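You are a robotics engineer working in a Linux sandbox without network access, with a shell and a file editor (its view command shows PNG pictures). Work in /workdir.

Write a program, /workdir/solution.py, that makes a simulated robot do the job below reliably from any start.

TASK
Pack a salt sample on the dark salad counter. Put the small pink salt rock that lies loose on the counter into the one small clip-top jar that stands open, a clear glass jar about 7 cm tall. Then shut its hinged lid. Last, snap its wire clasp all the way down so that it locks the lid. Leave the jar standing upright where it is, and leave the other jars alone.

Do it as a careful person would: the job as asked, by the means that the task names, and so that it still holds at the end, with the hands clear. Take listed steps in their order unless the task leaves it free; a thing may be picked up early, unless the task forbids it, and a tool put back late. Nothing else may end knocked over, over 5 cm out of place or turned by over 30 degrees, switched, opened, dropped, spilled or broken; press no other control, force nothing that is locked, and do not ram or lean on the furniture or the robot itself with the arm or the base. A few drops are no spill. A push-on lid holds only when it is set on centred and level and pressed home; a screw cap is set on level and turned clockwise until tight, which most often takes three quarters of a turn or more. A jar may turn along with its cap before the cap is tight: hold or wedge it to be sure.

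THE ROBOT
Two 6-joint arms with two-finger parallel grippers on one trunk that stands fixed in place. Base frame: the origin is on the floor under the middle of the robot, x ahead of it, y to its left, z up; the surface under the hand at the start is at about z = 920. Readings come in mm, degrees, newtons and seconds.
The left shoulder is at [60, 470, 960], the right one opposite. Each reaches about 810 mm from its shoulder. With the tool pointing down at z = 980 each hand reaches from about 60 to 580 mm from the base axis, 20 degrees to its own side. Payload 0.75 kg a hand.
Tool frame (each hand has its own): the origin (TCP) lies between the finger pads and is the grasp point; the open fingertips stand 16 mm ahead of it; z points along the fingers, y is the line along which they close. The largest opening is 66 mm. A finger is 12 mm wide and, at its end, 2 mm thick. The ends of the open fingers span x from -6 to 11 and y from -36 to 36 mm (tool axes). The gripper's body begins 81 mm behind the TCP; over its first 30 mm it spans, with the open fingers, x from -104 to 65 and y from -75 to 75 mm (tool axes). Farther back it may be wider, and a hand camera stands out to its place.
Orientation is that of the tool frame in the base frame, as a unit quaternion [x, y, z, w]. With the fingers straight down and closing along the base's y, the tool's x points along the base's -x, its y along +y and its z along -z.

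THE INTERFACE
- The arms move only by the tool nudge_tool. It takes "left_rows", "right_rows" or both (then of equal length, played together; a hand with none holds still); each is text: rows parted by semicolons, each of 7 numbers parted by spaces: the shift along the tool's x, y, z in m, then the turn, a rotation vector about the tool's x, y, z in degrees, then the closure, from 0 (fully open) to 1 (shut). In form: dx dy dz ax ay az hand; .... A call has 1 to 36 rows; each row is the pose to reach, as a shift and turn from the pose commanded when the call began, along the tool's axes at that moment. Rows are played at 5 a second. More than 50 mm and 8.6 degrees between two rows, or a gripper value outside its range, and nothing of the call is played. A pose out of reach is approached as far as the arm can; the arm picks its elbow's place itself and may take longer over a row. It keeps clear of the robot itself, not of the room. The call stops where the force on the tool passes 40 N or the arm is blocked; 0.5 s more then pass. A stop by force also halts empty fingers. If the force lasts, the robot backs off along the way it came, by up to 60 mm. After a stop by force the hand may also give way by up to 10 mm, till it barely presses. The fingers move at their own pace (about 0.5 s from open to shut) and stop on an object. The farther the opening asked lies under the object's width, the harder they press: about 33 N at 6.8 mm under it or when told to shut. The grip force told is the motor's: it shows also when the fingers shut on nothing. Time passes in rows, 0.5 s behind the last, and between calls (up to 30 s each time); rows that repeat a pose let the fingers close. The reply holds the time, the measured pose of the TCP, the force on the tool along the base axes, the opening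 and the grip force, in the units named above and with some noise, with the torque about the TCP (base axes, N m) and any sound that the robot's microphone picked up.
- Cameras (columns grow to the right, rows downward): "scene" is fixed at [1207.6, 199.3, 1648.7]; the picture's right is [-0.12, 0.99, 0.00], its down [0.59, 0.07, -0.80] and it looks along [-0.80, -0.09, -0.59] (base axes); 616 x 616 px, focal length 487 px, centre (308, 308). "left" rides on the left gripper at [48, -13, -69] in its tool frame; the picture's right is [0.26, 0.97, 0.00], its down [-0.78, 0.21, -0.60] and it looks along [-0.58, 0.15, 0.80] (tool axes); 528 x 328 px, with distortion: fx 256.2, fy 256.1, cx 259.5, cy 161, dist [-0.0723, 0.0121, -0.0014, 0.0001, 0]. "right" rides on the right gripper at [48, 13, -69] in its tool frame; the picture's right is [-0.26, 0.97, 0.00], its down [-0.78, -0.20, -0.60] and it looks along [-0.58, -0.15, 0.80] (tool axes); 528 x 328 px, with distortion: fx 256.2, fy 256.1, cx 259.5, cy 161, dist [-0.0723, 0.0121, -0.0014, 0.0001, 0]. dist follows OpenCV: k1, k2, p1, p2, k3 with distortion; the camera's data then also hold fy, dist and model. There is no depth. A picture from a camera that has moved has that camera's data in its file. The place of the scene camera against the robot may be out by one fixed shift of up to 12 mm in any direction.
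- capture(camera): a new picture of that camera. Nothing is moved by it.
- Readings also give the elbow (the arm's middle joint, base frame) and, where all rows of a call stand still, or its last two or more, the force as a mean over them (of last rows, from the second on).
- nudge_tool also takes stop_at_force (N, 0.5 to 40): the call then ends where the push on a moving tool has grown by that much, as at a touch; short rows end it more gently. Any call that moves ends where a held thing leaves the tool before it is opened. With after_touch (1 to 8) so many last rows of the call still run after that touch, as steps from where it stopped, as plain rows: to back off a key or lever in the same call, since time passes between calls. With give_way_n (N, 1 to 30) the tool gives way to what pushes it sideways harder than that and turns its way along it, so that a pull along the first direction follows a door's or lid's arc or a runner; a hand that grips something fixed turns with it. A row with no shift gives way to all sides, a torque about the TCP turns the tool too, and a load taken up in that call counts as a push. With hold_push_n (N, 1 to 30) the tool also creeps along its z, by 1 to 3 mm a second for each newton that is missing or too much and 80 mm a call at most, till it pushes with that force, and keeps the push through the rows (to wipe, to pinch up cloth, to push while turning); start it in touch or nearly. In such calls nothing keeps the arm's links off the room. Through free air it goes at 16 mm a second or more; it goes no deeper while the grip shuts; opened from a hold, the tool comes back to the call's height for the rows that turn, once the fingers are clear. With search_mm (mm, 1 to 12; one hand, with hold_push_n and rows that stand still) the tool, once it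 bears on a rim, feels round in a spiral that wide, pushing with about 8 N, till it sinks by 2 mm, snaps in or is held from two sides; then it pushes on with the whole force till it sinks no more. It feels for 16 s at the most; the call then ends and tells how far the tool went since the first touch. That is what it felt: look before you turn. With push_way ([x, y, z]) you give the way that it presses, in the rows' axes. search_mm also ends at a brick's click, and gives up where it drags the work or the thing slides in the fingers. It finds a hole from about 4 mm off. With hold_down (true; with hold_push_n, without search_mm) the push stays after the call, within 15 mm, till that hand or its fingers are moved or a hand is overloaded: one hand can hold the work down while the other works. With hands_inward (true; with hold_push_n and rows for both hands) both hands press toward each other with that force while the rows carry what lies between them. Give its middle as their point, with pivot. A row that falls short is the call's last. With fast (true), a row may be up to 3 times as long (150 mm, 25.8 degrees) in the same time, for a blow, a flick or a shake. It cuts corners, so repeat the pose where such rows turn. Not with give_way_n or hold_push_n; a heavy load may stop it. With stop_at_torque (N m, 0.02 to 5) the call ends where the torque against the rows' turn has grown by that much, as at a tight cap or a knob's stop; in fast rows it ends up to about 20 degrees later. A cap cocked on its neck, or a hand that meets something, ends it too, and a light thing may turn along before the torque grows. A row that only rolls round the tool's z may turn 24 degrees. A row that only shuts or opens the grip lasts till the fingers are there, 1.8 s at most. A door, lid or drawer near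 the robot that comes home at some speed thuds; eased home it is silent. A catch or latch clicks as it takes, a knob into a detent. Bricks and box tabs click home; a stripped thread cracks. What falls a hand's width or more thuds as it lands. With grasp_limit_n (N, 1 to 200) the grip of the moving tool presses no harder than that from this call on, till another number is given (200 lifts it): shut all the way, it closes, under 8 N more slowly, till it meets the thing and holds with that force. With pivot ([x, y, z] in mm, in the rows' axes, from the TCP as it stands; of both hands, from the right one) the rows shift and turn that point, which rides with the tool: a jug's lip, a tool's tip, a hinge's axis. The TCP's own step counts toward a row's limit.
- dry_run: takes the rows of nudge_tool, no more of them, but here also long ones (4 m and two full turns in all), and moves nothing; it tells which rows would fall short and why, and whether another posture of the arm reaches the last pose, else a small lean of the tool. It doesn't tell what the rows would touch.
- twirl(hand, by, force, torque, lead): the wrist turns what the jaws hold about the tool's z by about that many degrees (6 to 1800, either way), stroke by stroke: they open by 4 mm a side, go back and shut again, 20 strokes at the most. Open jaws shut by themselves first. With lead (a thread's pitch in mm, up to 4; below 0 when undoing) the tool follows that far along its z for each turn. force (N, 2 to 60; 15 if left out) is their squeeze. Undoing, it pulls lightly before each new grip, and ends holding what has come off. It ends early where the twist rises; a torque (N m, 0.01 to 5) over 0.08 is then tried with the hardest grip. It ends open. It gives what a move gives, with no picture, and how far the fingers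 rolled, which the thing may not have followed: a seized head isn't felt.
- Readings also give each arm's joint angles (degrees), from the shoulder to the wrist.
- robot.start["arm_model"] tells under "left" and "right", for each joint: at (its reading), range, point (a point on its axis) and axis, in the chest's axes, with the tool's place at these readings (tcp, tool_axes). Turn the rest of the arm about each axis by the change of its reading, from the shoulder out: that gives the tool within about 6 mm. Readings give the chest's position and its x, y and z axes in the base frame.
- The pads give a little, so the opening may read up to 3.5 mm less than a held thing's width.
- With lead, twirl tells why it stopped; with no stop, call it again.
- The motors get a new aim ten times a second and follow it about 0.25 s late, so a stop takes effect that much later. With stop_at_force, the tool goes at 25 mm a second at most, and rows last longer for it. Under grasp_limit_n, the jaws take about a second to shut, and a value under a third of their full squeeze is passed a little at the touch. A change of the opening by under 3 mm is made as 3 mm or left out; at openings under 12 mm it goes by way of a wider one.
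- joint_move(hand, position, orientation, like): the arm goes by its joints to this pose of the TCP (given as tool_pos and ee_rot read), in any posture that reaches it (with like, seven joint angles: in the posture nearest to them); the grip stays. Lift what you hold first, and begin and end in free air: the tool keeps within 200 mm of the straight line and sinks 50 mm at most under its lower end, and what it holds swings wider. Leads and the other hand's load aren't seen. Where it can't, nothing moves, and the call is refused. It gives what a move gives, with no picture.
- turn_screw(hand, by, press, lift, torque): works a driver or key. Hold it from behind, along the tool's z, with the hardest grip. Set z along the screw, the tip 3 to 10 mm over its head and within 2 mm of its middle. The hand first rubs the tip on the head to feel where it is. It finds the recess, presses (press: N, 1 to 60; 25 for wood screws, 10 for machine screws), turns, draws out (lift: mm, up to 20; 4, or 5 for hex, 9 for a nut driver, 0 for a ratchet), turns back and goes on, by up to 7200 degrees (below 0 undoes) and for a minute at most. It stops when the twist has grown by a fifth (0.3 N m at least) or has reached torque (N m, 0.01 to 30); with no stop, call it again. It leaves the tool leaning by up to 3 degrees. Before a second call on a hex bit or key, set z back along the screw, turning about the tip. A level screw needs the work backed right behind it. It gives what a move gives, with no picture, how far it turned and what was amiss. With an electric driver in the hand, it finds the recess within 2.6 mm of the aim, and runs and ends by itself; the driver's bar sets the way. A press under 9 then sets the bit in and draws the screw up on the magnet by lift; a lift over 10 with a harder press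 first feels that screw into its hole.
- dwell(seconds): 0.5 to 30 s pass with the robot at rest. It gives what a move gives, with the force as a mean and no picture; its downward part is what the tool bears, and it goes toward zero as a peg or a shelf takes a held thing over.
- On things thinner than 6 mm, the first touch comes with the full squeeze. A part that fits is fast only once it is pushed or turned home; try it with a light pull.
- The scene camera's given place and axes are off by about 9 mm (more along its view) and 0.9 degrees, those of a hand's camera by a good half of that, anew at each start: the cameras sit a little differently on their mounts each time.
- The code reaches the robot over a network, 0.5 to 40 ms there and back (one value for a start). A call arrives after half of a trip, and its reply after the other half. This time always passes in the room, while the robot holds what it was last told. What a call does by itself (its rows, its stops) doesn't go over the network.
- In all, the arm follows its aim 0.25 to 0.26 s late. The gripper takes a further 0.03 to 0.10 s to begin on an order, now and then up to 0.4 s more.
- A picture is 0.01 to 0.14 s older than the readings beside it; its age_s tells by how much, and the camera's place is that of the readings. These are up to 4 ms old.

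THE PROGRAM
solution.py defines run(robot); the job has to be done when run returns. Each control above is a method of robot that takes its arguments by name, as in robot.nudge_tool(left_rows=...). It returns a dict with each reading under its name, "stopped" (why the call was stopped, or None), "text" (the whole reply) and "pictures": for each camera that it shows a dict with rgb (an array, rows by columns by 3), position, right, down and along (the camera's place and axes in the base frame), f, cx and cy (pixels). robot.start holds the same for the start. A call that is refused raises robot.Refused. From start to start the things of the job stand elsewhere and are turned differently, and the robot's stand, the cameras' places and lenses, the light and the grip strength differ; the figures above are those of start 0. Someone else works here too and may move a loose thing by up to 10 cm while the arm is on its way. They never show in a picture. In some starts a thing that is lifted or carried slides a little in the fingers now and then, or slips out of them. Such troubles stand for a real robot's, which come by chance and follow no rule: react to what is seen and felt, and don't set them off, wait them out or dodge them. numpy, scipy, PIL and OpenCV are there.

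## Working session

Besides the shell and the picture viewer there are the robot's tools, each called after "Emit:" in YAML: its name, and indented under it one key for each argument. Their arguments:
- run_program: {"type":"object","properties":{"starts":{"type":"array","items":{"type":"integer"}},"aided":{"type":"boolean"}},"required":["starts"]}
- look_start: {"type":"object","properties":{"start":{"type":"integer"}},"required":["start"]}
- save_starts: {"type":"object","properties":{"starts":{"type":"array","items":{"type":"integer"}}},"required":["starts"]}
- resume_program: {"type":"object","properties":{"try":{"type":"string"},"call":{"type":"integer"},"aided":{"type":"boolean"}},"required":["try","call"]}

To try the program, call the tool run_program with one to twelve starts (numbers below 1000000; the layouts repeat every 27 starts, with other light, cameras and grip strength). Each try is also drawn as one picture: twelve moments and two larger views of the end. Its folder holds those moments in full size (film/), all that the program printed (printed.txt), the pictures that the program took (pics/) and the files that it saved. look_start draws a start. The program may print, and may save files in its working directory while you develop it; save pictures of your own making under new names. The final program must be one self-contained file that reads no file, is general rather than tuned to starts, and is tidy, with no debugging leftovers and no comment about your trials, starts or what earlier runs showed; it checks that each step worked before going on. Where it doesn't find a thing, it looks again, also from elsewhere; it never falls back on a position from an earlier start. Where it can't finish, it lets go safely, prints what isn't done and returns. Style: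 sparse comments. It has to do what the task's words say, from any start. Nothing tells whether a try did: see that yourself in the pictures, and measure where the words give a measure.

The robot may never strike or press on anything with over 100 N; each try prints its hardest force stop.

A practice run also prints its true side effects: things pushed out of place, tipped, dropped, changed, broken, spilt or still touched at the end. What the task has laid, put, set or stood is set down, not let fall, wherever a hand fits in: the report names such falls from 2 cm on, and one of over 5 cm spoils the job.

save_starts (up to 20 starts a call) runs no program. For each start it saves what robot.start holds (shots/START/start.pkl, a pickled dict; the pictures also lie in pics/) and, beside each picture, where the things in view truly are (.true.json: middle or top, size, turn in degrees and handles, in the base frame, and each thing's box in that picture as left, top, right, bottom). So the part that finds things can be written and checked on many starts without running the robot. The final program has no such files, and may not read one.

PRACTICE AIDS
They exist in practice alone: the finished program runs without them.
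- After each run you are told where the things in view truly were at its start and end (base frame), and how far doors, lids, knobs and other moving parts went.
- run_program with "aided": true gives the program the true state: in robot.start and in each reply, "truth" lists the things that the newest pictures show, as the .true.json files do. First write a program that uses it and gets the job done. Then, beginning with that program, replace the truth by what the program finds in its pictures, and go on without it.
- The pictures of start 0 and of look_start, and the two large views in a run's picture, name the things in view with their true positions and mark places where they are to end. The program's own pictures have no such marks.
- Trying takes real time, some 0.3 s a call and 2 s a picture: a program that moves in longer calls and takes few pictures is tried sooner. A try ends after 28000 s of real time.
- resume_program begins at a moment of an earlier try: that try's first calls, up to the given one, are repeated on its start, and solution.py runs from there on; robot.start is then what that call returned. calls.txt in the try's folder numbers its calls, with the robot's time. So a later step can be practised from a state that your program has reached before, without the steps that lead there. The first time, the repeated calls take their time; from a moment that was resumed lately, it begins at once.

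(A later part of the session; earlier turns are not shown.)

```bash
cd /workdir && wc -l dev/src/*.py dev/*.py && cat dev/build.sh dev/ed.py dev/debug.py
```

```text
  104 dev/src/1_geometry.py
  285 dev/src/2_vision.py
  119 dev/src/3_belief.py
  225 dev/src/4_arm.py
  293 dev/src/5_cell.py
  397 dev/src/6_job.py
   48 dev/aid.py
   84 dev/base.py
   62 dev/debug.py
    8 dev/ed.py
  103 dev/fit0.py
   10 dev/fit1.py
   24 dev/fit2.py
   66 dev/fitfinger.py
   22 dev/mock.py
   13 dev/mont.py
   11 dev/survey.py
   33 dev/t_hand.py
   16 dev/t_plan.py
   12 dev/t_scene.py
 1935 total
cd /workdir
if [ "$1" = debug ]; then cat dev/src/*.py dev/debug.py > solution.py; else cat dev/src/*.py | grep -v '#DBG' > solution.py; fi
python -c "import ast;ast.parse(open('/workdir/solution.py').read())"
def sub(f,a,b):
    import glob
    f=glob.glob('/workdir/dev/src/%s_*.py'%f)[0] if isinstance(f,int) else f
    s=open(f).read();assert s.count(a)==1,(f,a,s.count(a));open(f,'w').write(s.replace(a,b))
def span(f,a,e,b):
    import glob
    f=glob.glob('/workdir/dev/src/%s_*.py'%f)[0] if isinstance(f,int) else f
    s=open(f).read();assert s.count(a)==1,(f,a,s.count(a));i=s.index(a);j=s.index(e,i) if e else len(s);open(f,'w').write(s[:i]+b+s[j:])


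# ---- debug harness (dev only)
import pickle, sys, time
np.set_printoptions(precision=1, suppress=True, linewidth=220)
class Spy:
    def __init__(s, robot):
        s.r, s.start, s.Refused, s.T, s.t = robot, robot.start, robot.Refused, {}, 0
        s.out = open('trace.txt', 'w'); s.views = []; s.rows = []; s.note(robot.start)
    def note(s, r):
        t = r.get('truth'); t = t.get('things', t) if isinstance(t, dict) else t
        s.fresh = [x['name'] for x in t or []]
        s.T.update({x['name']: x for x in t or []}); s.t = r.get('t', s.t)
    def say(s, *a): print('%5.1f' % s.t, *a, file=s.out, flush=True)
    def state(s):
        j = s.T.get('clip-top jar')
        if not j: return ''
        k = s.T.get('small pink salt rock', {})
        return '| jar%s %d %d %d y%d t%d lid %.0f cl %.1f rock%s %s' % ('' if 'clip-top jar' in s.fresh else '?', *j['centre'], wrap(j['yaw'] - 90), j['tilt'], s.T['clip-top jar lid']['now'], s.T.get('clip-top jar clasp', {}).get('now', -1), '' if 'small pink salt rock' in s.fresh else '?', ' '.join('%d' % v for v in k.get('centre', [])))
    def __getattr__(s, name):
        def call(**k):
            r = getattr(s.r, name)(**k); s.note(r); return r
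        return call
def who():
    f = sys._getframe(2); o = []
    while f:
        if f.f_code.co_name not in ('send', 'follow', 'run', '<module>', 'persist', 'work', '<lambda>') and 'solution' in f.f_code.co_filename: o.append(f.f_code.co_name)
        f = f.f_back
    return '/'.join(o[:2][::-1])
def patch(cls, name):
    def deco(fn):
        old = getattr(cls, name); setattr(cls, name, lambda *a, **k: fn(old, *a, **k))
    return deco
@patch(Arm, 'send')
def send(old, a, poses, openings):
    try: old(a, poses, openings)
    finally:
        r = a.reply; F = np.array(r[a.side + '_ft_force'])
        a.robot.rows.append((a.side, a.reading, a.inverse(*a.command), a.way, F, r[a.side + '_ft_torque'], who(), a.joints, a.width))
        a.robot.say(a.side[0], who(), len(poses), 'err', (a.reported[0] - a.forward(a.goal)[0]).round(), 'tip', ((a.pose[0] - a.belief.foot) @ rz(a.belief.yaw)).round(), 'lean %.0f' % lean_of(a.pose[1]), 'F', F.round(), 'w', a.width, 'g', r[a.side + '_gripper_force'], a.robot.state(), *[l for l in r['text'].split('\n') if 'heard' in l], r['stopped'] or '')
def keep(job, arm, view, kind):
    pic = dict(arm.pictures[0]); pic['rgb'] = view.rgb.astype(np.uint8)
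    job.robot.views.append(dict(kind=kind, pic=pic, place=view.place, axes=view.axes, clear=view.clear, foot=job.belief.foot, yaw=job.belief.yaw, rock=job.belief.rock, lid=job.lid, clasp=job.clasp, n=len(arm.sightings), T=dict(job.robot.T), t=job.robot.t, holding=arm.holding, side=arm.side))
@patch(Cell, 'sight_jar')
def sj(old, job, arm, view):
    keep(job, arm, view, 'jar'); ok = old(job, arm, view); b = job.belief
    job.robot.views[-1].update(ok=ok, foot2=b.foot, yaw2=b.yaw, cam2=arm.camera(arm.joints))
    job.robot.say('SEE jar', ok, *(['%.2f' % job.fit.score, b.last[0], '%.1f' % b.last[1], b.foot, 'yaw %.1f lid %.0f cl %.1f' % (wrap(b.yaw), job.lid, job.clasp)] if ok else []), job.robot.state()); return ok
@patch(Cell, 'sight_rock')
def sr(old, job, arm, view):
    keep(job, arm, view, 'rock'); ok = old(job, arm, view); b = job.belief
    job.robot.say('SEE rock', ok, ['%.2f' % m for m, p in find_rocks(view, b.foot[2])], b.last[0], b.rock, 'h %.1f' % b.mean[18], job.robot.state()); return ok
@patch(Cell, 'choose')
def ch(old, job, options):
    t = time.process_time(); r = old(job, options)
    if 'look' not in who(): job.robot.say('PLAN', who(), '%.1f' % r[0], r[1] and r[1].side, '%.1fs' % (time.process_time() - t))
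    return r
plain_run = run
def run(robot):
    spy = Spy(robot)
    try: plain_run(spy)
    finally: pickle.dump((spy.views, spy.rows, spy.T), open('log.pkl', 'wb'))
```

```bash
cd /workdir && cat dev/src/1_geometry.py dev/src/2_vision.py
```

```text
"""Put the salt rock into the open clip-top jar, shut its lid and snap its clasp.

Lengths are in mm and angles in degrees. A pose is (midpoint of the fingertips, tool axes).
The jar's frame stands at its foot, with x toward the clasp.
"""
from functools import cached_property, partial
from itertools import product

import cv2
import numpy as np
from scipy.ndimage import map_coordinates
from scipy.spatial.transform import Rotation

UP = np.array([0., 0., 1.])
MIRROR = np.array([1., -1., 1.])

UPPER_ARM, FOREARM, HAND, CRANK = 305.9, 300., 199.7, 11.23
TIP = np.array([2.4, 0., 16.])
WIDE = 66.1
FINGER_EDGES = np.array([
    [[-2.78, 33.29, 15.17], [-21.45, 38.27, -38.47]],
    [[1.18, 35.04, -1.63], [-12.79, 38.69, -41.55]],
    [[1.09, 35.14, -1.65], [9.17, 39.26, -42.91]],
    [[7.02, 33.51, 17.39], [17.21, 39.04, -35.89]],
    [[6.07, 34.90, 20.16], [17.10, 55.80, -31.86]],
    [[-2.13, 33.09, 15.62], [6.97, 33.24, 15.96]]])

COUNTER = 920.
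ROCK_RADIUS = 14.
JAR_RADIUS, MOUTH_RADIUS, JAR_HEIGHT = 34., 28.4, 72.
JAR_MIDDLE = np.array([0., 0., 55.])
LID_PIVOT, LID_OPEN, LID_RADIUS, LID_TOP = np.array([-36., 0., 74.]), 125., 31., 82.
CLASP_PIVOT, CLASP_OPEN, CLASP_LENGTH, CLASP_WIDTH = np.array([37.3, 0., 46.]), 100., 33., 20.


class Setback(Exception):
    """A step went wrong and can be tried again."""


class Failure(Exception):
    """The job cannot be finished."""


def rx(angle):
    c, s = np.cos(np.radians(angle)), np.sin(np.radians(angle))
    return np.array([[1, 0, 0], [0, c, -s], [0, s, c]])


def ry(angle):
    c, s = np.cos(np.radians(angle)), np.sin(np.radians(angle))
    return np.array([[c, 0, s], [0, 1, 0], [-s, 0, c]])


def rz(angle):
    c, s = np.cos(np.radians(angle)), np.sin(np.radians(angle))
    return np.array([[c, -s, 0], [s, c, 0], [0, 0, 1]])


def from_rotvec(vector):
    return Rotation.from_rotvec(vector, degrees=True).as_matrix()


def to_rotvec(axes):
    return Rotation.from_matrix(axes).as_rotvec(degrees=True)


def norm(vectors):
    return np.linalg.norm(vectors, axis=-1)


def heading(vector):
    return np.degrees(np.arctan2(vector[1], vector[0]))


def wrap(angle):
    return (angle + 180) % 360 - 180


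def grid(*ranges):
    return np.stack(np.meshgrid(*ranges), -1).reshape(-1, len(ranges)).astype(float)


def jacobian(function, x, step=1e-3):
    base = function(x)
    return base, np.stack([(function(x + d * step) - base) / step for d in np.eye(len(x))], -1)


def pointing(azimuth, lean, roll=0.):
    """Tool axes with the fingers down and leaning toward the azimuth."""
    return rz(azimuth) @ ry(180 - lean) @ rz(roll)


def lean_of(axes):
    return np.degrees(np.arccos(np.clip(-axes[2, 2], -1, 1)))


def on_lid(angle, along, out):
    return LID_PIVOT + ry(-angle) @ [along, 0, out]


def on_clasp(angle, along, out):
    return CLASP_PIVOT + ry(angle) @ [out, 0, along]


BOTTOM, GASKET, NECK, HINGE, LID_WIRE, CLASP = range(6)
SHAPE = dict(br=29.2, bz=1.8, nr=32.1, nz=64.1, gr=29.9, gz=0., gx=36.3, lr=32., lz=3., hy=7.9, hx=-36., hz=74.,
             ky=4., kx=75., kz=4., cy=9., c0=.4, c1=26.3, c1x=2.2, c2=34., c2x=-1.5, c2y=5.1, c3=30., c3x=9., c3y=5.)
BINS = 12
ROCK_MERIT = .8


def ring(centre, radius, count):
    angle = np.arange(count) * 2 * np.pi / count
    c, s, zero = np.cos(angle), np.sin(angle), np.zeros(count)
    return np.stack([centre + radius * np.c_[c, s, zero], np.c_[-s, c, zero]], 1)


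def line(a, b, spacing=3.):
    span = np.subtract(b, a)
    count = max(1, round(norm(span) / spacing))
    points = a + span * (np.arange(count)[:, None] + .5) / count
    return np.stack([points, np.tile(span / norm(span), (count, 1))], 1)


def loop(*corners):
    """A wire through the corners and back through their mirror images."""
    path = np.vstack([corners, corners[::-1] * MIRROR])
    return np.vstack([line(a, b, 2.2) for a, b in zip(path, path[1:])])


def placed(curve, origin, axes):
    return curve @ axes.T + [origin, np.zeros(3)]


def jar_outline(lid, clasp):
    """Points and tangents along the jar's rings and wires, and the part that each is on."""
    g = SHAPE
    parts = {
        BOTTOM: ring([0, 0, g['bz']], g['br'], 36),
        NECK: ring([0, 0, g['nz']], g['nr'], 44),
        HINGE: loop([-31.3, g['hy'], g['nz']], [g['hx'], g['hy'], g['hz']]),
        CLASP: placed(np.vstack([loop([g['c0'], g['cy'], 2], [g['c1x'], g['cy'], g['c1']], [g['c2x'], g['c2y'], g['c2']]),
                                 loop([g['c1x'], g['cy'], g['c1']], [g['c3x'], g['c3y'], g['c3']])]), CLASP_PIVOT, ry(clasp))}
    if lid:
        parts[GASKET] = placed(ring([g['gx'], 0, g['gz']], g['gr'], 48), LID_PIVOT, ry(-lid))
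    else:
        wire = np.vstack([ring([g['gx'], 0, g['lz']], g['lr'], 44), loop([68, g['ky'], g['lz']], [g['kx'], g['ky'], g['kz']])])
        parts[LID_WIRE] = placed(wire, LID_PIVOT, np.eye(3))
    return np.vstack(list(parts.values())), np.repeat(list(parts), [len(p) for p in parts.values()])


def ridges(image, sigma):
    """Strength of bright lines for each direction that they may run in."""
    blurred = cv2.GaussianBlur(image, (0, 0), sigma)
    xx, xy, yy = (cv2.Sobel(blurred, -1, a, b) * (-sigma * sigma / 4) for a, b in ((2, 0), (1, 1), (0, 2)))
    angle = (np.arange(BINS, dtype=np.float32) * np.float32(np.pi / BINS))[:, None, None]
    c, s = np.cos(angle), np.sin(angle)
    return xx * s * s - 2 * xy * s * c + yy * c * c


def edges(image, sigma):
    """Strength of colour edges for each direction that they may run in."""
    blurred = cv2.GaussianBlur(image, (0, 0), sigma)
    dx, dy = cv2.Sobel(blurred, -1, 1, 0), cv2.Sobel(blurred, -1, 0, 1)
    angles = np.arange(BINS, dtype=np.float32) * np.float32(np.pi / BINS)
    return np.stack([norm(dy * np.cos(a) - dx * np.sin(a)) for a in angles])


def directed(strength):
    return np.maximum(strength - .7 * abs(np.roll(strength, BINS // 2, 0)), 0)


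def spread(maps, sigma, grow=1):
    flat = maps.reshape(-1, *maps.shape[-2:])
    kernel = np.ones((grow, grow), np.uint8)
    return np.stack([cv2.GaussianBlur(cv2.dilate(m, kernel), (0, 0), sigma) for m in flat]).reshape(maps.shape)


class View:
    """A picture with the place and axes of its camera."""

    def __init__(self, picture, place=None, axes=None):
        self.rgb = np.asarray(picture['rgb'], np.float32)
        self.focal = np.array([picture['f'], picture.get('fy', picture['f'])])
        self.centre = np.array([picture['cx'], picture['cy']])
        self.dist = np.array(picture.get('dist', np.zeros(5)), float)
        self.place = np.array(picture['position'], float) if place is None else place
        self.axes = np.c_[picture['right'], picture['down'], picture['along']] if axes is None else axes
        self.clear = np.pad(np.ones(np.subtract(self.rgb.shape[:2], 6), np.uint8), 3)

    def project(self, points):
        local = (points - self.place) @ self.axes
        flat = np.clip(local[..., :2] / np.maximum(local[..., 2:], 1), -1.6, 1.6)
        if self.dist.any():
            k1, k2, p1, p2, k3 = self.dist
            x, y = flat[..., 0], flat[..., 1]
            r = x * x + y * y
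            gain = 1 + r * (k1 + r * (k2 + r * k3)) + 2 * p1 * y + 2 * p2 * x
            flat = np.stack([x * gain + p2 * r, y * gain + p1 * r], -1)
        return flat * self.focal + self.centre

    def on_plane(self, pixel, height):
        flat = ((pixel - self.centre) / self.focal).reshape(1, 1, 2)
        ray = self.axes @ np.r_[cv2.undistortPoints(flat, np.eye(3), self.dist).ravel(), 1]
        return self.place + ray * (height - self.place[2]) / min(ray[2], -1e-3)

    def index(self, pixels):
        rows, columns = self.clear.shape
        whole = np.rint(pixels).astype(int)
        return np.clip(whole[..., 1], 0, rows - 1), np.clip(whole[..., 0], 0, columns - 1)

    def sees(self, points):
        return self.clear[self.index(self.project(points))] > 0

    def trace(self, points, tangents):
        """Pixels of a curve and the direction in which it runs there, in bins."""
        pixels = self.project(points)
        step = self.project(points + tangents) - pixels
        return pixels, np.arctan2(step[..., 1], step[..., 0]) * (BINS / np.pi)

    def sample(self, maps, layer, points, tangents):
        pixels, way = self.trace(points, tangents)
        return maps[(layer, np.rint(way).astype(int) % BINS, *self.index(pixels))]

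    def snap(self, maps, layer, curve, window):
        """The strongest response across a curve: its pixels, the normals, and its strength."""
        pixels, way = self.trace(curve[:, 0], curve[:, 1])
        normal = np.c_[-np.sin(way * np.pi / BINS), np.cos(way * np.pi / BINS)]
        offsets = np.arange(-window, window + .01, .25)
        tried = pixels + offsets[:, None, None] * normal
        where = np.broadcast_arrays(layer, np.rint(way) % BINS, tried[..., 1], tried[..., 0])
        profile = cv2.GaussianBlur(map_coordinates(maps, where, order=1), (1, 9), 0)
        best = profile.argmax(0)
        inside = (best > 0) & (best < len(offsets) - 1)
        return pixels + offsets[best, None] * normal, normal, profile.max(0) * inside

    def align(self, maps, layer, curve_at, x, prior, slack, windows):
        """Fit the parameters of a curve to the picture; returns them and their covariance."""
        for window in windows:
            found, normal, strength = self.snap(maps, layer, curve_at(x), window)
            for _ in range(3):
                miss, slope = jacobian(lambda v: ((self.project(curve_at(v)[:, 0]) - found) * normal).sum(1), x)
                scale = max(.6, window / 4)
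                weight = strength ** 2 / (scale ** 2 + miss ** 2) / 4
                information = slope.T * weight @ slope + np.diag(slack ** -2.)
                x = x - np.linalg.solve(information, slope.T @ (weight * miss) + (x - prior) / slack ** 2)
        return x, np.linalg.inv(information)

    @cached_property
    def lines(self):
        """Layer 0 answers to the pale rims of glass and gasket, layer 1 to bright or dark wire."""
        green = np.log(self.rgb[..., 1] + 40)
        purple = np.log(self.rgb[..., ::2].mean(2) + 60)
        rim = directed(ridges(green, 2. if self.dist.any() else 1.4))
        wire = spread(np.maximum(directed(ridges(green, 1.2)), directed(ridges(-purple, 1.2))), .7)
        maps = np.stack([rim, wire])
        return maps / (maps + .05) * self.clear

    @cached_property
    def broad_lines(self):
        return spread(self.lines, 1.5 if self.dist.any() else .8, 3)


def finger_outline(opening):
    curve = np.vstack([line(a, b) for a, b in FINGER_EDGES + [0, (opening - WIDE) / 2, 0]])
    return np.vstack([curve, curve * MIRROR])


def locate_camera(pictures, place, axes):
    """Where a hand camera truly sits, from the edges of the open fingers in its pictures."""
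    view = View(pictures[0], place, axes)
    strength = np.mean([np.sqrt(edges(np.sqrt(View(p).rgb + 5), .8)) for p in pictures], 0) ** 2
    maps = (strength / (strength + 5) * view.clear)[None]
    curve = finger_outline(WIDE)
    shifts = grid(*[np.arange(-18, 18.1, 1.5)] * 3)
    score = view.sample(spread(maps, 2.5), 0, curve[:, 0] - shifts[:, None], curve[:, 1]).sum(1)

    def curve_at(x):
        turn = from_rotvec(x[3:]).T
        return placed(curve, place - turn @ (place + x[:3]), turn)

    x, _ = view.align(maps, 0, curve_at, np.r_[shifts[score.argmax()], 0, 0, 0], np.zeros(6),
                      np.array([7, 7, 7, .6, .6, .6]), (8, 4, 3, 2.5))
    return place + x[:3], from_rotvec(x[3:]) @ axes


def jar_candidates(view, feet, yaws, lid, clasp, count):
    """The distinct places and turns (x, y, z, yaw) at which the jar's outline fits best."""
    curve, part = jar_outline(lid, clasp)
    layer = (part >= NECK).astype(int)

    def scores(spots, yaw, use):
        turned = curve[use] @ rz(yaw).T
        return np.concatenate([
            view.sample(view.broad_lines, layer[use], some[:, None] + turned[:, 0], turned[:, 1]).mean(1)
            for some in np.array_split(spots, len(spots) // 4000 + 1)])

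    feet = feet[view.sees(feet + JAR_MIDDLE) | view.sees(feet)]
    rings = np.flatnonzero(np.isin(part, (BOTTOM, NECK)))[::2]
    feet = feet[np.argsort(-scores(feet, 0, rings))[:40000 // len(yaws)]]
    score = np.concatenate([scores(feet, yaw, slice(None)) for yaw in yaws])
    poses = np.c_[np.tile(feet, (len(yaws), 1)), np.repeat(yaws, len(feet))]
    found = []
    while len(found) < count and score.max(initial=0) > 0:
        best = poses[score.argmax()]
        found.append(best)
        score[(norm(poses[:, :2] - best[:2]) < 12) & (abs(wrap(poses[:, 3] - best[3])) < 25)] = 0
    return found


class JarFit:
    """The jar in one view; pose holds its middle, its tilts about x and y, and its yaw."""

    def __init__(self, view, guess, lid, clasp, slack, windows):
        self.view, self.lid = view, lid
        curve, part = jar_outline(lid, 0)
        wire = curve[part == CLASP] - [CLASP_PIVOT, np.zeros(3)]

        def curve_at(x):
            curve[part == CLASP] = placed(wire, CLASP_PIVOT, ry(x[6]))
            return self.put(curve, x)

        start = np.r_[guess[:3] + JAR_MIDDLE, 0, 0, guess[3], clasp]
        x, covariance = view.align(view.lines, part >= NECK, curve_at, start, start, np.array(slack, float), windows)
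        self.pose, self.covariance = x[:6], covariance[:6, :6]
        self.clasp = float(np.clip(x[6], 0, CLASP_OPEN))
        self.score = self.support(lid, self.clasp)

    @staticmethod
    def put(curve, pose):
        axes = from_rotvec([pose[3], pose[4], 0]) @ rz(pose[5])
        return placed(curve, pose[:3] - axes @ JAR_MIDDLE, axes)

    def support(self, lid, clasp, parts=range(6), turn=0.):
        """Mean response along the visible stretch of these parts."""
        curve, part = jar_outline(lid, clasp)
        use = np.isin(part, parts)
        curve = self.put(curve[use], self.pose + [0, 0, 0, 0, 0, turn])
        response = self.view.sample(self.view.lines, (part[use] >= NECK).astype(int), curve[:, 0], curve[:, 1])
        return response.sum() / max(self.view.sees(curve[:, 0]).sum(), .7 * len(curve))

    def holds_rock(self):
        return True


def fit_jar(view, feet, yaws, lid, clasp, calibrated):
    """The best fit of the jar near these places, with its lid and clasp as they show; None if poor."""
    slack = [15, 15, 4, 1, 1, 10, 6] if calibrated else [15, 15, 15, 3, 3, 10, 6]
    fits = [JarFit(view, guess, lid, clasp, slack, (6, 4, 3, 2)) for guess in jar_candidates(view, feet, yaws, lid, clasp, 3)]
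    if not fits:
        return None
    fit = max(fits, key=lambda f: f.score)
    return fit if fit.score > .35 else None


def find_rocks(view, counter):
    """Pale, compact blobs of the rock's size on a darker ground, as (merit, place), best first."""
    height = counter + ROCK_RADIUS
    green = cv2.GaussianBlur(np.log(view.rgb[..., 1] + 25), (0, 0), .8)
    found = []
    for level in np.arange(4., 5.55, .08):
        count, labels, boxes, centres = cv2.connectedComponentsWithStats((green > level).astype(np.uint8))
        for label in np.flatnonzero((boxes[:, 4] > 40) & (boxes[:, 4] < 8000)):
            place = view.on_plane(centres[label], height)
            local = (place - view.place) @ view.axes
            radius = ROCK_RADIUS * view.focal[0] / local[2] * np.sqrt(norm(local) / local[2])
            left, top, width, tall, area = boxes[label]
            size = np.sqrt(area / np.pi) / radius
            if not .65 < size < 1.25 or not (150 < place[0] < 950 and abs(place[1]) < 950):
                continue
            pad = int(radius * .7) + 4
            window = np.s_[max(top - pad, 0):top + tall + pad, max(left - pad, 0):left + width + pad]
            blob = (labels[window] == label).astype(np.uint8)
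            outside = cv2.distanceTransform(1 - blob, cv2.DIST_L2, 5)
            if not view.clear[window][outside < 2].all():
                continue
            roundness = cv2.distanceTransform(blob, cv2.DIST_L2, 5).max() / np.sqrt(area / np.pi)
            ground = green[window][(outside > 2.5) & (outside < pad)]
            contrast = np.median(green[window][blob > 0]) - np.percentile(ground, 90)
            if roundness > .7 and contrast > .2 and level > np.percentile(ground, 90) + .25 * contrast:
                merit = min(contrast, .8) + min(roundness, .85) - 2 * abs(size - .95) - ground.std()
                found.append((merit, place))
    rocks = []
    for rock in found:
        if all(norm(rock[1] - other[1]) > 20 for other in rocks):
            rocks.append(rock)
    return sorted(rocks, key=lambda rock: -rock[0])
```

```bash
cd /workdir && cat dev/src/3_belief.py dev/src/4_arm.py
```

```text
class Linkage:
    """The kinematics of one arm, with its six joints counted the same way on either side."""

    def __init__(self, side):
        self.side = side
        self.hand = 1 if side == 'left' else -1
        self.shoulder = np.array([60., 470. * self.hand, 960.])
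        self.slots = np.arange(6) + (0 if side == 'left' else 6)

    def chain(self, q):
        """Elbow, wrist and tool axes."""
        waist = rz(q[0])
        elbow = self.shoulder + waist @ ry(q[1] + CRANK)[:, 2] * UPPER_ARM
        forearm = waist @ ry(q[1] + q[2])
        return elbow, elbow + forearm[:, 2] * FOREARM, forearm @ rz(q[3]) @ ry(q[4]) @ rz(q[5])

    def forward(self, q):
        _, wrist, axes = self.chain(q)
        return wrist + axes @ (TIP + HAND * UP), axes

    def inverse(self, tip, axes):
        wrist = tip - axes @ (TIP + HAND * UP) - self.shoulder
        span = norm(wrist)
        if not 50 < span < UPPER_ARM + FOREARM:
            return None
        bend = np.degrees(np.arccos((span ** 2 - UPPER_ARM ** 2 - FOREARM ** 2) / (2 * UPPER_ARM * FOREARM)))
        upper = np.degrees(np.arccos(wrist[2] / span) - np.arcsin(FOREARM * np.sin(np.radians(bend)) / span))
        rest = (rz(heading(wrist)) @ ry(upper + bend)).T @ axes
        return np.array([heading(wrist), upper - CRANK, bend + CRANK, heading(rest[:2, 2]),
                         np.degrees(np.arccos(np.clip(rest[2, 2], -1, 1))), heading([-rest[2, 0], rest[2, 1]])])


class Belief:
    """A Kalman filter over the arms' joint offsets and the places of the jar and the rock."""

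    JAR, ROCK = np.arange(12, 16), np.arange(16, 19)

    def __init__(self, arms):
        self.mean = np.zeros(19)
        self.cov = np.zeros((19, 19))
        for arm in arms:
            q = arm.inverse(arm.shoulder + [380, 0, 25], pointing(0, 15))
            slope = jacobian(lambda v: arm.forward(v)[0], q)[1] / np.array([[5.], [4.], [3.]])
            information = slope.T @ slope + np.diag(np.array([1.5, 1.2, 1.2, 3, 3, 3.5]) ** -2)
            self.cov[np.ix_(arm.slots, arm.slots)] = np.linalg.inv(information)
        self.assume(self.JAR[2:3], [COUNTER], [10])

    @property
    def foot(self):
        return self.mean[self.JAR[:3]]

    @property
    def yaw(self):
        return self.mean[self.JAR[3]]

    @property
    def rock(self):
        return self.mean[self.ROCK] + self.foot * UP

    def spread_of(self, slots):
        return np.sqrt(self.cov[slots, slots])

    def assume(self, slots, values, spreads):
        self.mean[slots] = values
        self.cov[slots] = self.cov[:, slots] = 0
        self.cov[slots, slots] = np.square(spreads)

    def expect_jar(self, place, yaw, doubt):
        self.assume(self.JAR[[0, 1, 3]], [place[0], place[1], yaw], [doubt] * 3)

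    def loosen_jar(self, doubt):
        slots = self.JAR[[0, 1, 3]]
        self.cov[slots, slots] += doubt ** 2

    def expect_rock(self, place, doubt):
        self.assume(self.ROCK, [place[0], place[1], ROCK_RADIUS], [doubt, doubt, 2.5])

    def update(self, misfit, noise, gate):
        """Take in a measurement unless it is more than gate standard deviations off."""
        x = self.mean
        for _ in range(3):
            miss, slope = jacobian(misfit, x)
            miss = miss + slope @ (self.mean - x)
            weight = np.linalg.inv(slope @ self.cov @ slope.T + noise)
            gain = self.cov @ slope.T @ weight
            x = self.mean - gain @ miss
        self.last = miss, np.sqrt(miss @ weight @ miss)  #DBG
        if miss @ weight @ miss > gate ** 2:
            return False
        self.mean, self.cov = x, self.cov - gain @ slope @ self.cov
        self.cov = (self.cov + self.cov.T) / 2
        return True

    def see_jar(self, arm, fit, gate):
        view = fit.view
        middle = (fit.pose[:3] - view.place) @ view.axes
        upright = view.axes.T @ from_rotvec([*fit.pose[3:5], 0]) @ rz(fit.pose[5])

        def misfit(x):
            place, axes = arm.camera(arm.reading + x[arm.slots])
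            jar = x[self.JAR]
            return np.r_[place + axes @ middle - jar[:3] - JAR_MIDDLE, to_rotvec(axes @ upright @ rz(-jar[3]))]

        sight = (fit.pose[:3] - view.place) * .008
        noise = 2 * fit.covariance + np.diag(np.square([.7, .7, .7, .6, .6, .7]))
        noise[:3, :3] += np.outer(sight, sight)
        return self.update(misfit, noise, gate)

    def see_rock(self, arm, view, place, gate):
        ray = (place - view.place) @ view.axes

        def misfit(x):
            camera, axes = arm.camera(arm.reading + x[arm.slots])
            local = (x[self.ROCK] + x[self.JAR[2]] * UP - camera) @ axes
            return local[:2] - ray[:2] * local[2] / ray[2]

        return self.update(misfit, np.eye(2) * 1.6 ** 2, gate)


STIFFNESS = np.array([43., 265., 227., 78., 37., 10.4]) * 1000 * np.radians(1) ** 2
JOINT_LOW, JOINT_HIGH = np.array([-120, -70, 23, -165, 15, -165]), np.array([120, 67, 160, 165, 122, 165])
JOINT_EASE = np.array([10, 5, 25, 70, 12, 20])


def box_points(low, high):
    points = grid(*[np.linspace(a, b, int((b - a) / 20) + 2) for a, b in zip(low, high)])
    return points[((points == low) | (points == high)).any(1)]


CAMERA_BRACKET = box_points([-112, -25, -155], [-35, 25, -100])
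HAND_BODY = np.vstack([CAMERA_BRACKET, box_points([-35, -75, -140], [35, 75, -97]),
                       box_points([35, -30, -125], [63, 30, -88]), box_points([-38, -38, -240], [38, 38, -140])])
HELD_ROCK = np.array([d / norm(d) * (ROCK_RADIUS + 3) for d in grid(*[[-1, 0, 1]] * 3) if d.any()]) - 3 * UP


def finger_points(opening):
    """Points on the two fingers in tool axes, measured from between their tips."""
    depth = np.array([0., 4, 8, 12, 16, 20, 25, 31, 38, 46, 55, 66, 80, 97])
    inner, outer = opening / 2 + .1 * depth, opening / 2 + 2.5 + .52 * np.minimum(depth, 60)
    back, front = -4.8 - .35 * depth, 4.7 + .19 * depth
    section = [(back, inner), (0 * depth, inner), (front, inner), (front, (inner + outer) / 2), (front, outer),
               (0 * depth, outer), (-front, outer), ((back - front) / 2, (inner + outer) / 2)]
    finger = np.vstack([np.c_[x, y, -depth] for x, y in section])
    return np.vstack([finger, finger * MIRROR])


def at(pose, points):
    return pose[0] + points @ pose[1].T


def backed(pose, distance):
    return pose[0] - pose[1][:, 2] * distance, pose[1]


def raised(pose, height):
    return pose[0] + UP * height, pose[1]


def between(start, end, spacing):
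    turn = to_rotvec(start[1].T @ end[1])
    count = int(max(norm(end[0] - start[0]) / spacing, norm(turn) / 5)) + 1
    return [(start[0] + (end[0] - start[0]) * t, start[1] @ from_rotvec(turn * t))
            for t in np.arange(1, count + 1) / count]


def strain(q):
    """The cost of a posture near the joints' limits; infinite beyond them."""
    if q is None:
        return np.inf
    slack = np.minimum(q - JOINT_LOW, JOINT_HIGH - q)
    return np.inf if slack.min() < 0 else float(np.sum(np.maximum(1 - slack / JOINT_EASE, 0) ** 2 * [1, 1, 3, 1, 1, 1]))


def lag(q, way):
    """How far friction and weight leave the joints from their aim, by the way they last turned."""
    load = np.sin(np.radians(q[1] + CRANK))
    forward = np.array([-.15, .1 + .45 * load, 0, -.15, -.15, -.2])
    backward = np.array([.15, 1.45 + 1.7 * load, .85, .15, .3, .2])
    return (forward * (1 + way) + backward * (1 - way)) / 2


class Arm(Linkage):
    """One arm, driven in true joint angles as the belief has them."""

    def __init__(self, robot, side):
        super().__init__(side)
        self.robot = robot
        self.belief = None
        self.read(robot.start)
        self.command = self.reported
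        self.opening = WIDE
        self.holding = False
        self.parked = False
        self.goal, self.way, self.bias = self.reading, np.zeros(6), np.zeros(6)
        self.pictures = [robot.start['pictures'][side]]
        view, (tip, axes) = View(self.pictures[0]), self.reported
        self.mount = self.given_mount = TIP + (view.place - tip) @ axes, axes.T @ view.axes
        self.sightings = []

    def read(self, reply):
        self.reply = reply
        axes = Rotation.from_quat(reply[f'{self.side}_ee_rot']).as_matrix()
        self.reported = reply[f'{self.side}_tool_pos'] + axes @ TIP, axes
        self.width = reply[f'{self.side}_grip_width']
        joints = np.delete(reply[f'{self.side}_joint angles'], 2) * [-self.hand, 1, 1, -self.hand, 1, -self.hand]
        exact = self.inverse(*self.reported)
        self.reading = exact if exact is not None and abs(exact - joints).max() < .4 else joints

    @property
    def offsets(self):
        return self.belief.mean[self.slots]

    @property
    def joints(self):
        return self.reading + self.offsets

    @property
    def pose(self):
        return self.forward(self.joints)

    def camera(self, q):
        tip, axes = self.forward(q)
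        return tip + axes @ (self.mount[0] - TIP), axes @ self.mount[1]

    def rest_at(self, command):
        self.command = command
        self.goal, self.way, self.bias = self.reading, np.zeros(6), np.zeros(6)

    def take_over(self):
        """Rows are relative to the commanded pose, so begin with an absolute command."""
        tip, axes = self.forward(self.reading - [0, 3, 0, 0, 0, 0])
        try:
            self.read(self.robot.joint_move(hand=self.side, position=(tip - axes @ TIP).tolist(),
                                            orientation=Rotation.from_matrix(axes).as_quat().tolist(),
                                            like=list(self.reply[f'{self.side}_joint angles'])))
            self.rest_at(self.reported if self.reply['stopped'] else (tip, axes))
        except self.robot.Refused:
            self.rest_at(self.command)

    def send(self, poses, openings):
        for first in range(0, len(poses), 36):
            tip, axes = self.command
            rows = []
            for pose, opening in zip(poses[first:first + 36], openings[first:]):
                shift = (pose[0] - pose[1] @ TIP - tip + axes @ TIP) @ axes / 1000
                closure = np.clip(1 - opening / WIDE, 0, 1)
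                rows.append(' '.join(f'{v:.6f}' for v in (*shift, *to_rotvec(axes.T @ pose[1]), closure)))
            self.read(self.robot.nudge_tool(**{f'{self.side}_rows': '; '.join(rows)}))
            self.command = poses[first + len(rows) - 1]
            if self.reply['stopped']:
                self.rest_at(self.reported)
                raise Setback(self.reply['stopped'])

    def follow(self, path, opening=None, rest=1):
        """Play postures, one a row, aiming off by the joints' lag; the opening changes evenly."""
        poses, last = [], self.command
        for q in np.asarray(path) - self.offsets:
            turn = q - self.goal
            self.way = self.way + (np.sign(turn) - self.way) * np.minimum(abs(turn) / .2, 1)
            self.goal = q
            pose = self.forward(q - lag(q, self.way) - self.bias)
            step = pose[0] - last[0] - (pose[1] - last[1]) @ TIP
            short = norm(step) < 49 and norm(to_rotvec(last[1].T @ pose[1])) < 8.5
            poses += [pose] if short else between(last, pose, 40)
            last = pose
        opening = self.opening if opening is None else opening
        openings = list(np.linspace(self.opening, opening, len(poses) + 1)[1:])
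        self.opening = opening
        self.send(poses + [last] * rest, openings + [opening] * rest)

    def solve(self, poses):
        path = [self.inverse(*pose) for pose in poses]
        if any(q is None for q in path):
            raise Setback('a pose is out of reach')
        return path

    def glide(self, pose, spacing=10., opening=None):
        self.follow(self.solve(between(self.forward(self.goal + self.offsets), pose, spacing)), opening)

    def settle(self, pose, tolerance=1.2):
        """Glide to a pose in free air and work off what the readings show to be left."""
        self.glide(pose, 8.)
        target = self.solve([pose])[0]
        for _ in range(3):
            aim = self.inverse(*self.command)
            if aim is None or norm(self.pose[0] - pose[0]) < tolerance:
                return
            self.bias = self.reading - aim - lag(self.reading, self.way)
            self.goal = self.reading
            miss = target - self.joints
            self.way = np.where(abs(miss) > .08, np.sign(miss), self.way)
            self.follow([target])

    def grip(self, opening, rows=3):
        self.opening = min(opening, WIDE)
        self.send([self.command] * rows, [self.opening] * rows)

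    def yielding(self, pose, point, force):
        """The posture to aim at so that this point of the hand presses with a force while the pose holds."""
        q = self.solve([pose])[0]
        local = (point - pose[0]) @ pose[1]
        return q + force @ jacobian(lambda v: at(self.forward(v), local), q)[1] / STIFFNESS

    def unhidden(self):
        """The pixels of the hand camera that the fingers and their load leave free."""
        view = View(self.pictures[0], self.mount[0] - TIP, self.mount[1])
        fingers = finger_points(self.width if self.holding else WIDE).reshape(2, -1, 3)
        for body in [f[f[:, 2] > -70] for f in fingers] + [HELD_ROCK] * self.holding:
            cv2.fillConvexPoly(view.clear, cv2.convexHull(view.project(body).astype(np.int32)), 0)
        return cv2.erode(view.clear, np.ones((7, 7), np.uint8))

    def view(self):
        picture = self.robot.capture(camera=self.side)['pictures'][self.side]
        if len(self.pictures) < 3 and self.width > WIDE - .6:
            self.pictures.append(picture)
            self.mount = locate_camera(self.pictures, *self.given_mount)
        view = View(picture, *self.camera(self.joints))
        view.clear = self.unhidden()
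        return view


def box_distance(points, half):
    beyond = abs(points) - half
    return norm(np.maximum(beyond, 0)) + np.minimum(beyond.max(-1), 0)


def radial(points):
    return np.stack([norm(points[..., :2]), points[..., 2]], -1)


def wall_distance(points):
    half = np.array([JAR_RADIUS - MOUTH_RADIUS, JAR_HEIGHT]) / 2
    return box_distance(radial(points) - [MOUTH_RADIUS, 0] - half, half)


def lid_distance(points, angle):
    return box_distance(radial((points - LID_PIVOT) @ ry(-angle) - [36, 0, 3.5]), [LID_RADIUS, 4.5])


def clasp_distance(points, angle):
    half = np.array([4, CLASP_WIDTH / 2, CLASP_LENGTH / 2])
    return box_distance((points - CLASP_PIVOT) @ ry(angle) - [3, 0, half[2]], half)
```

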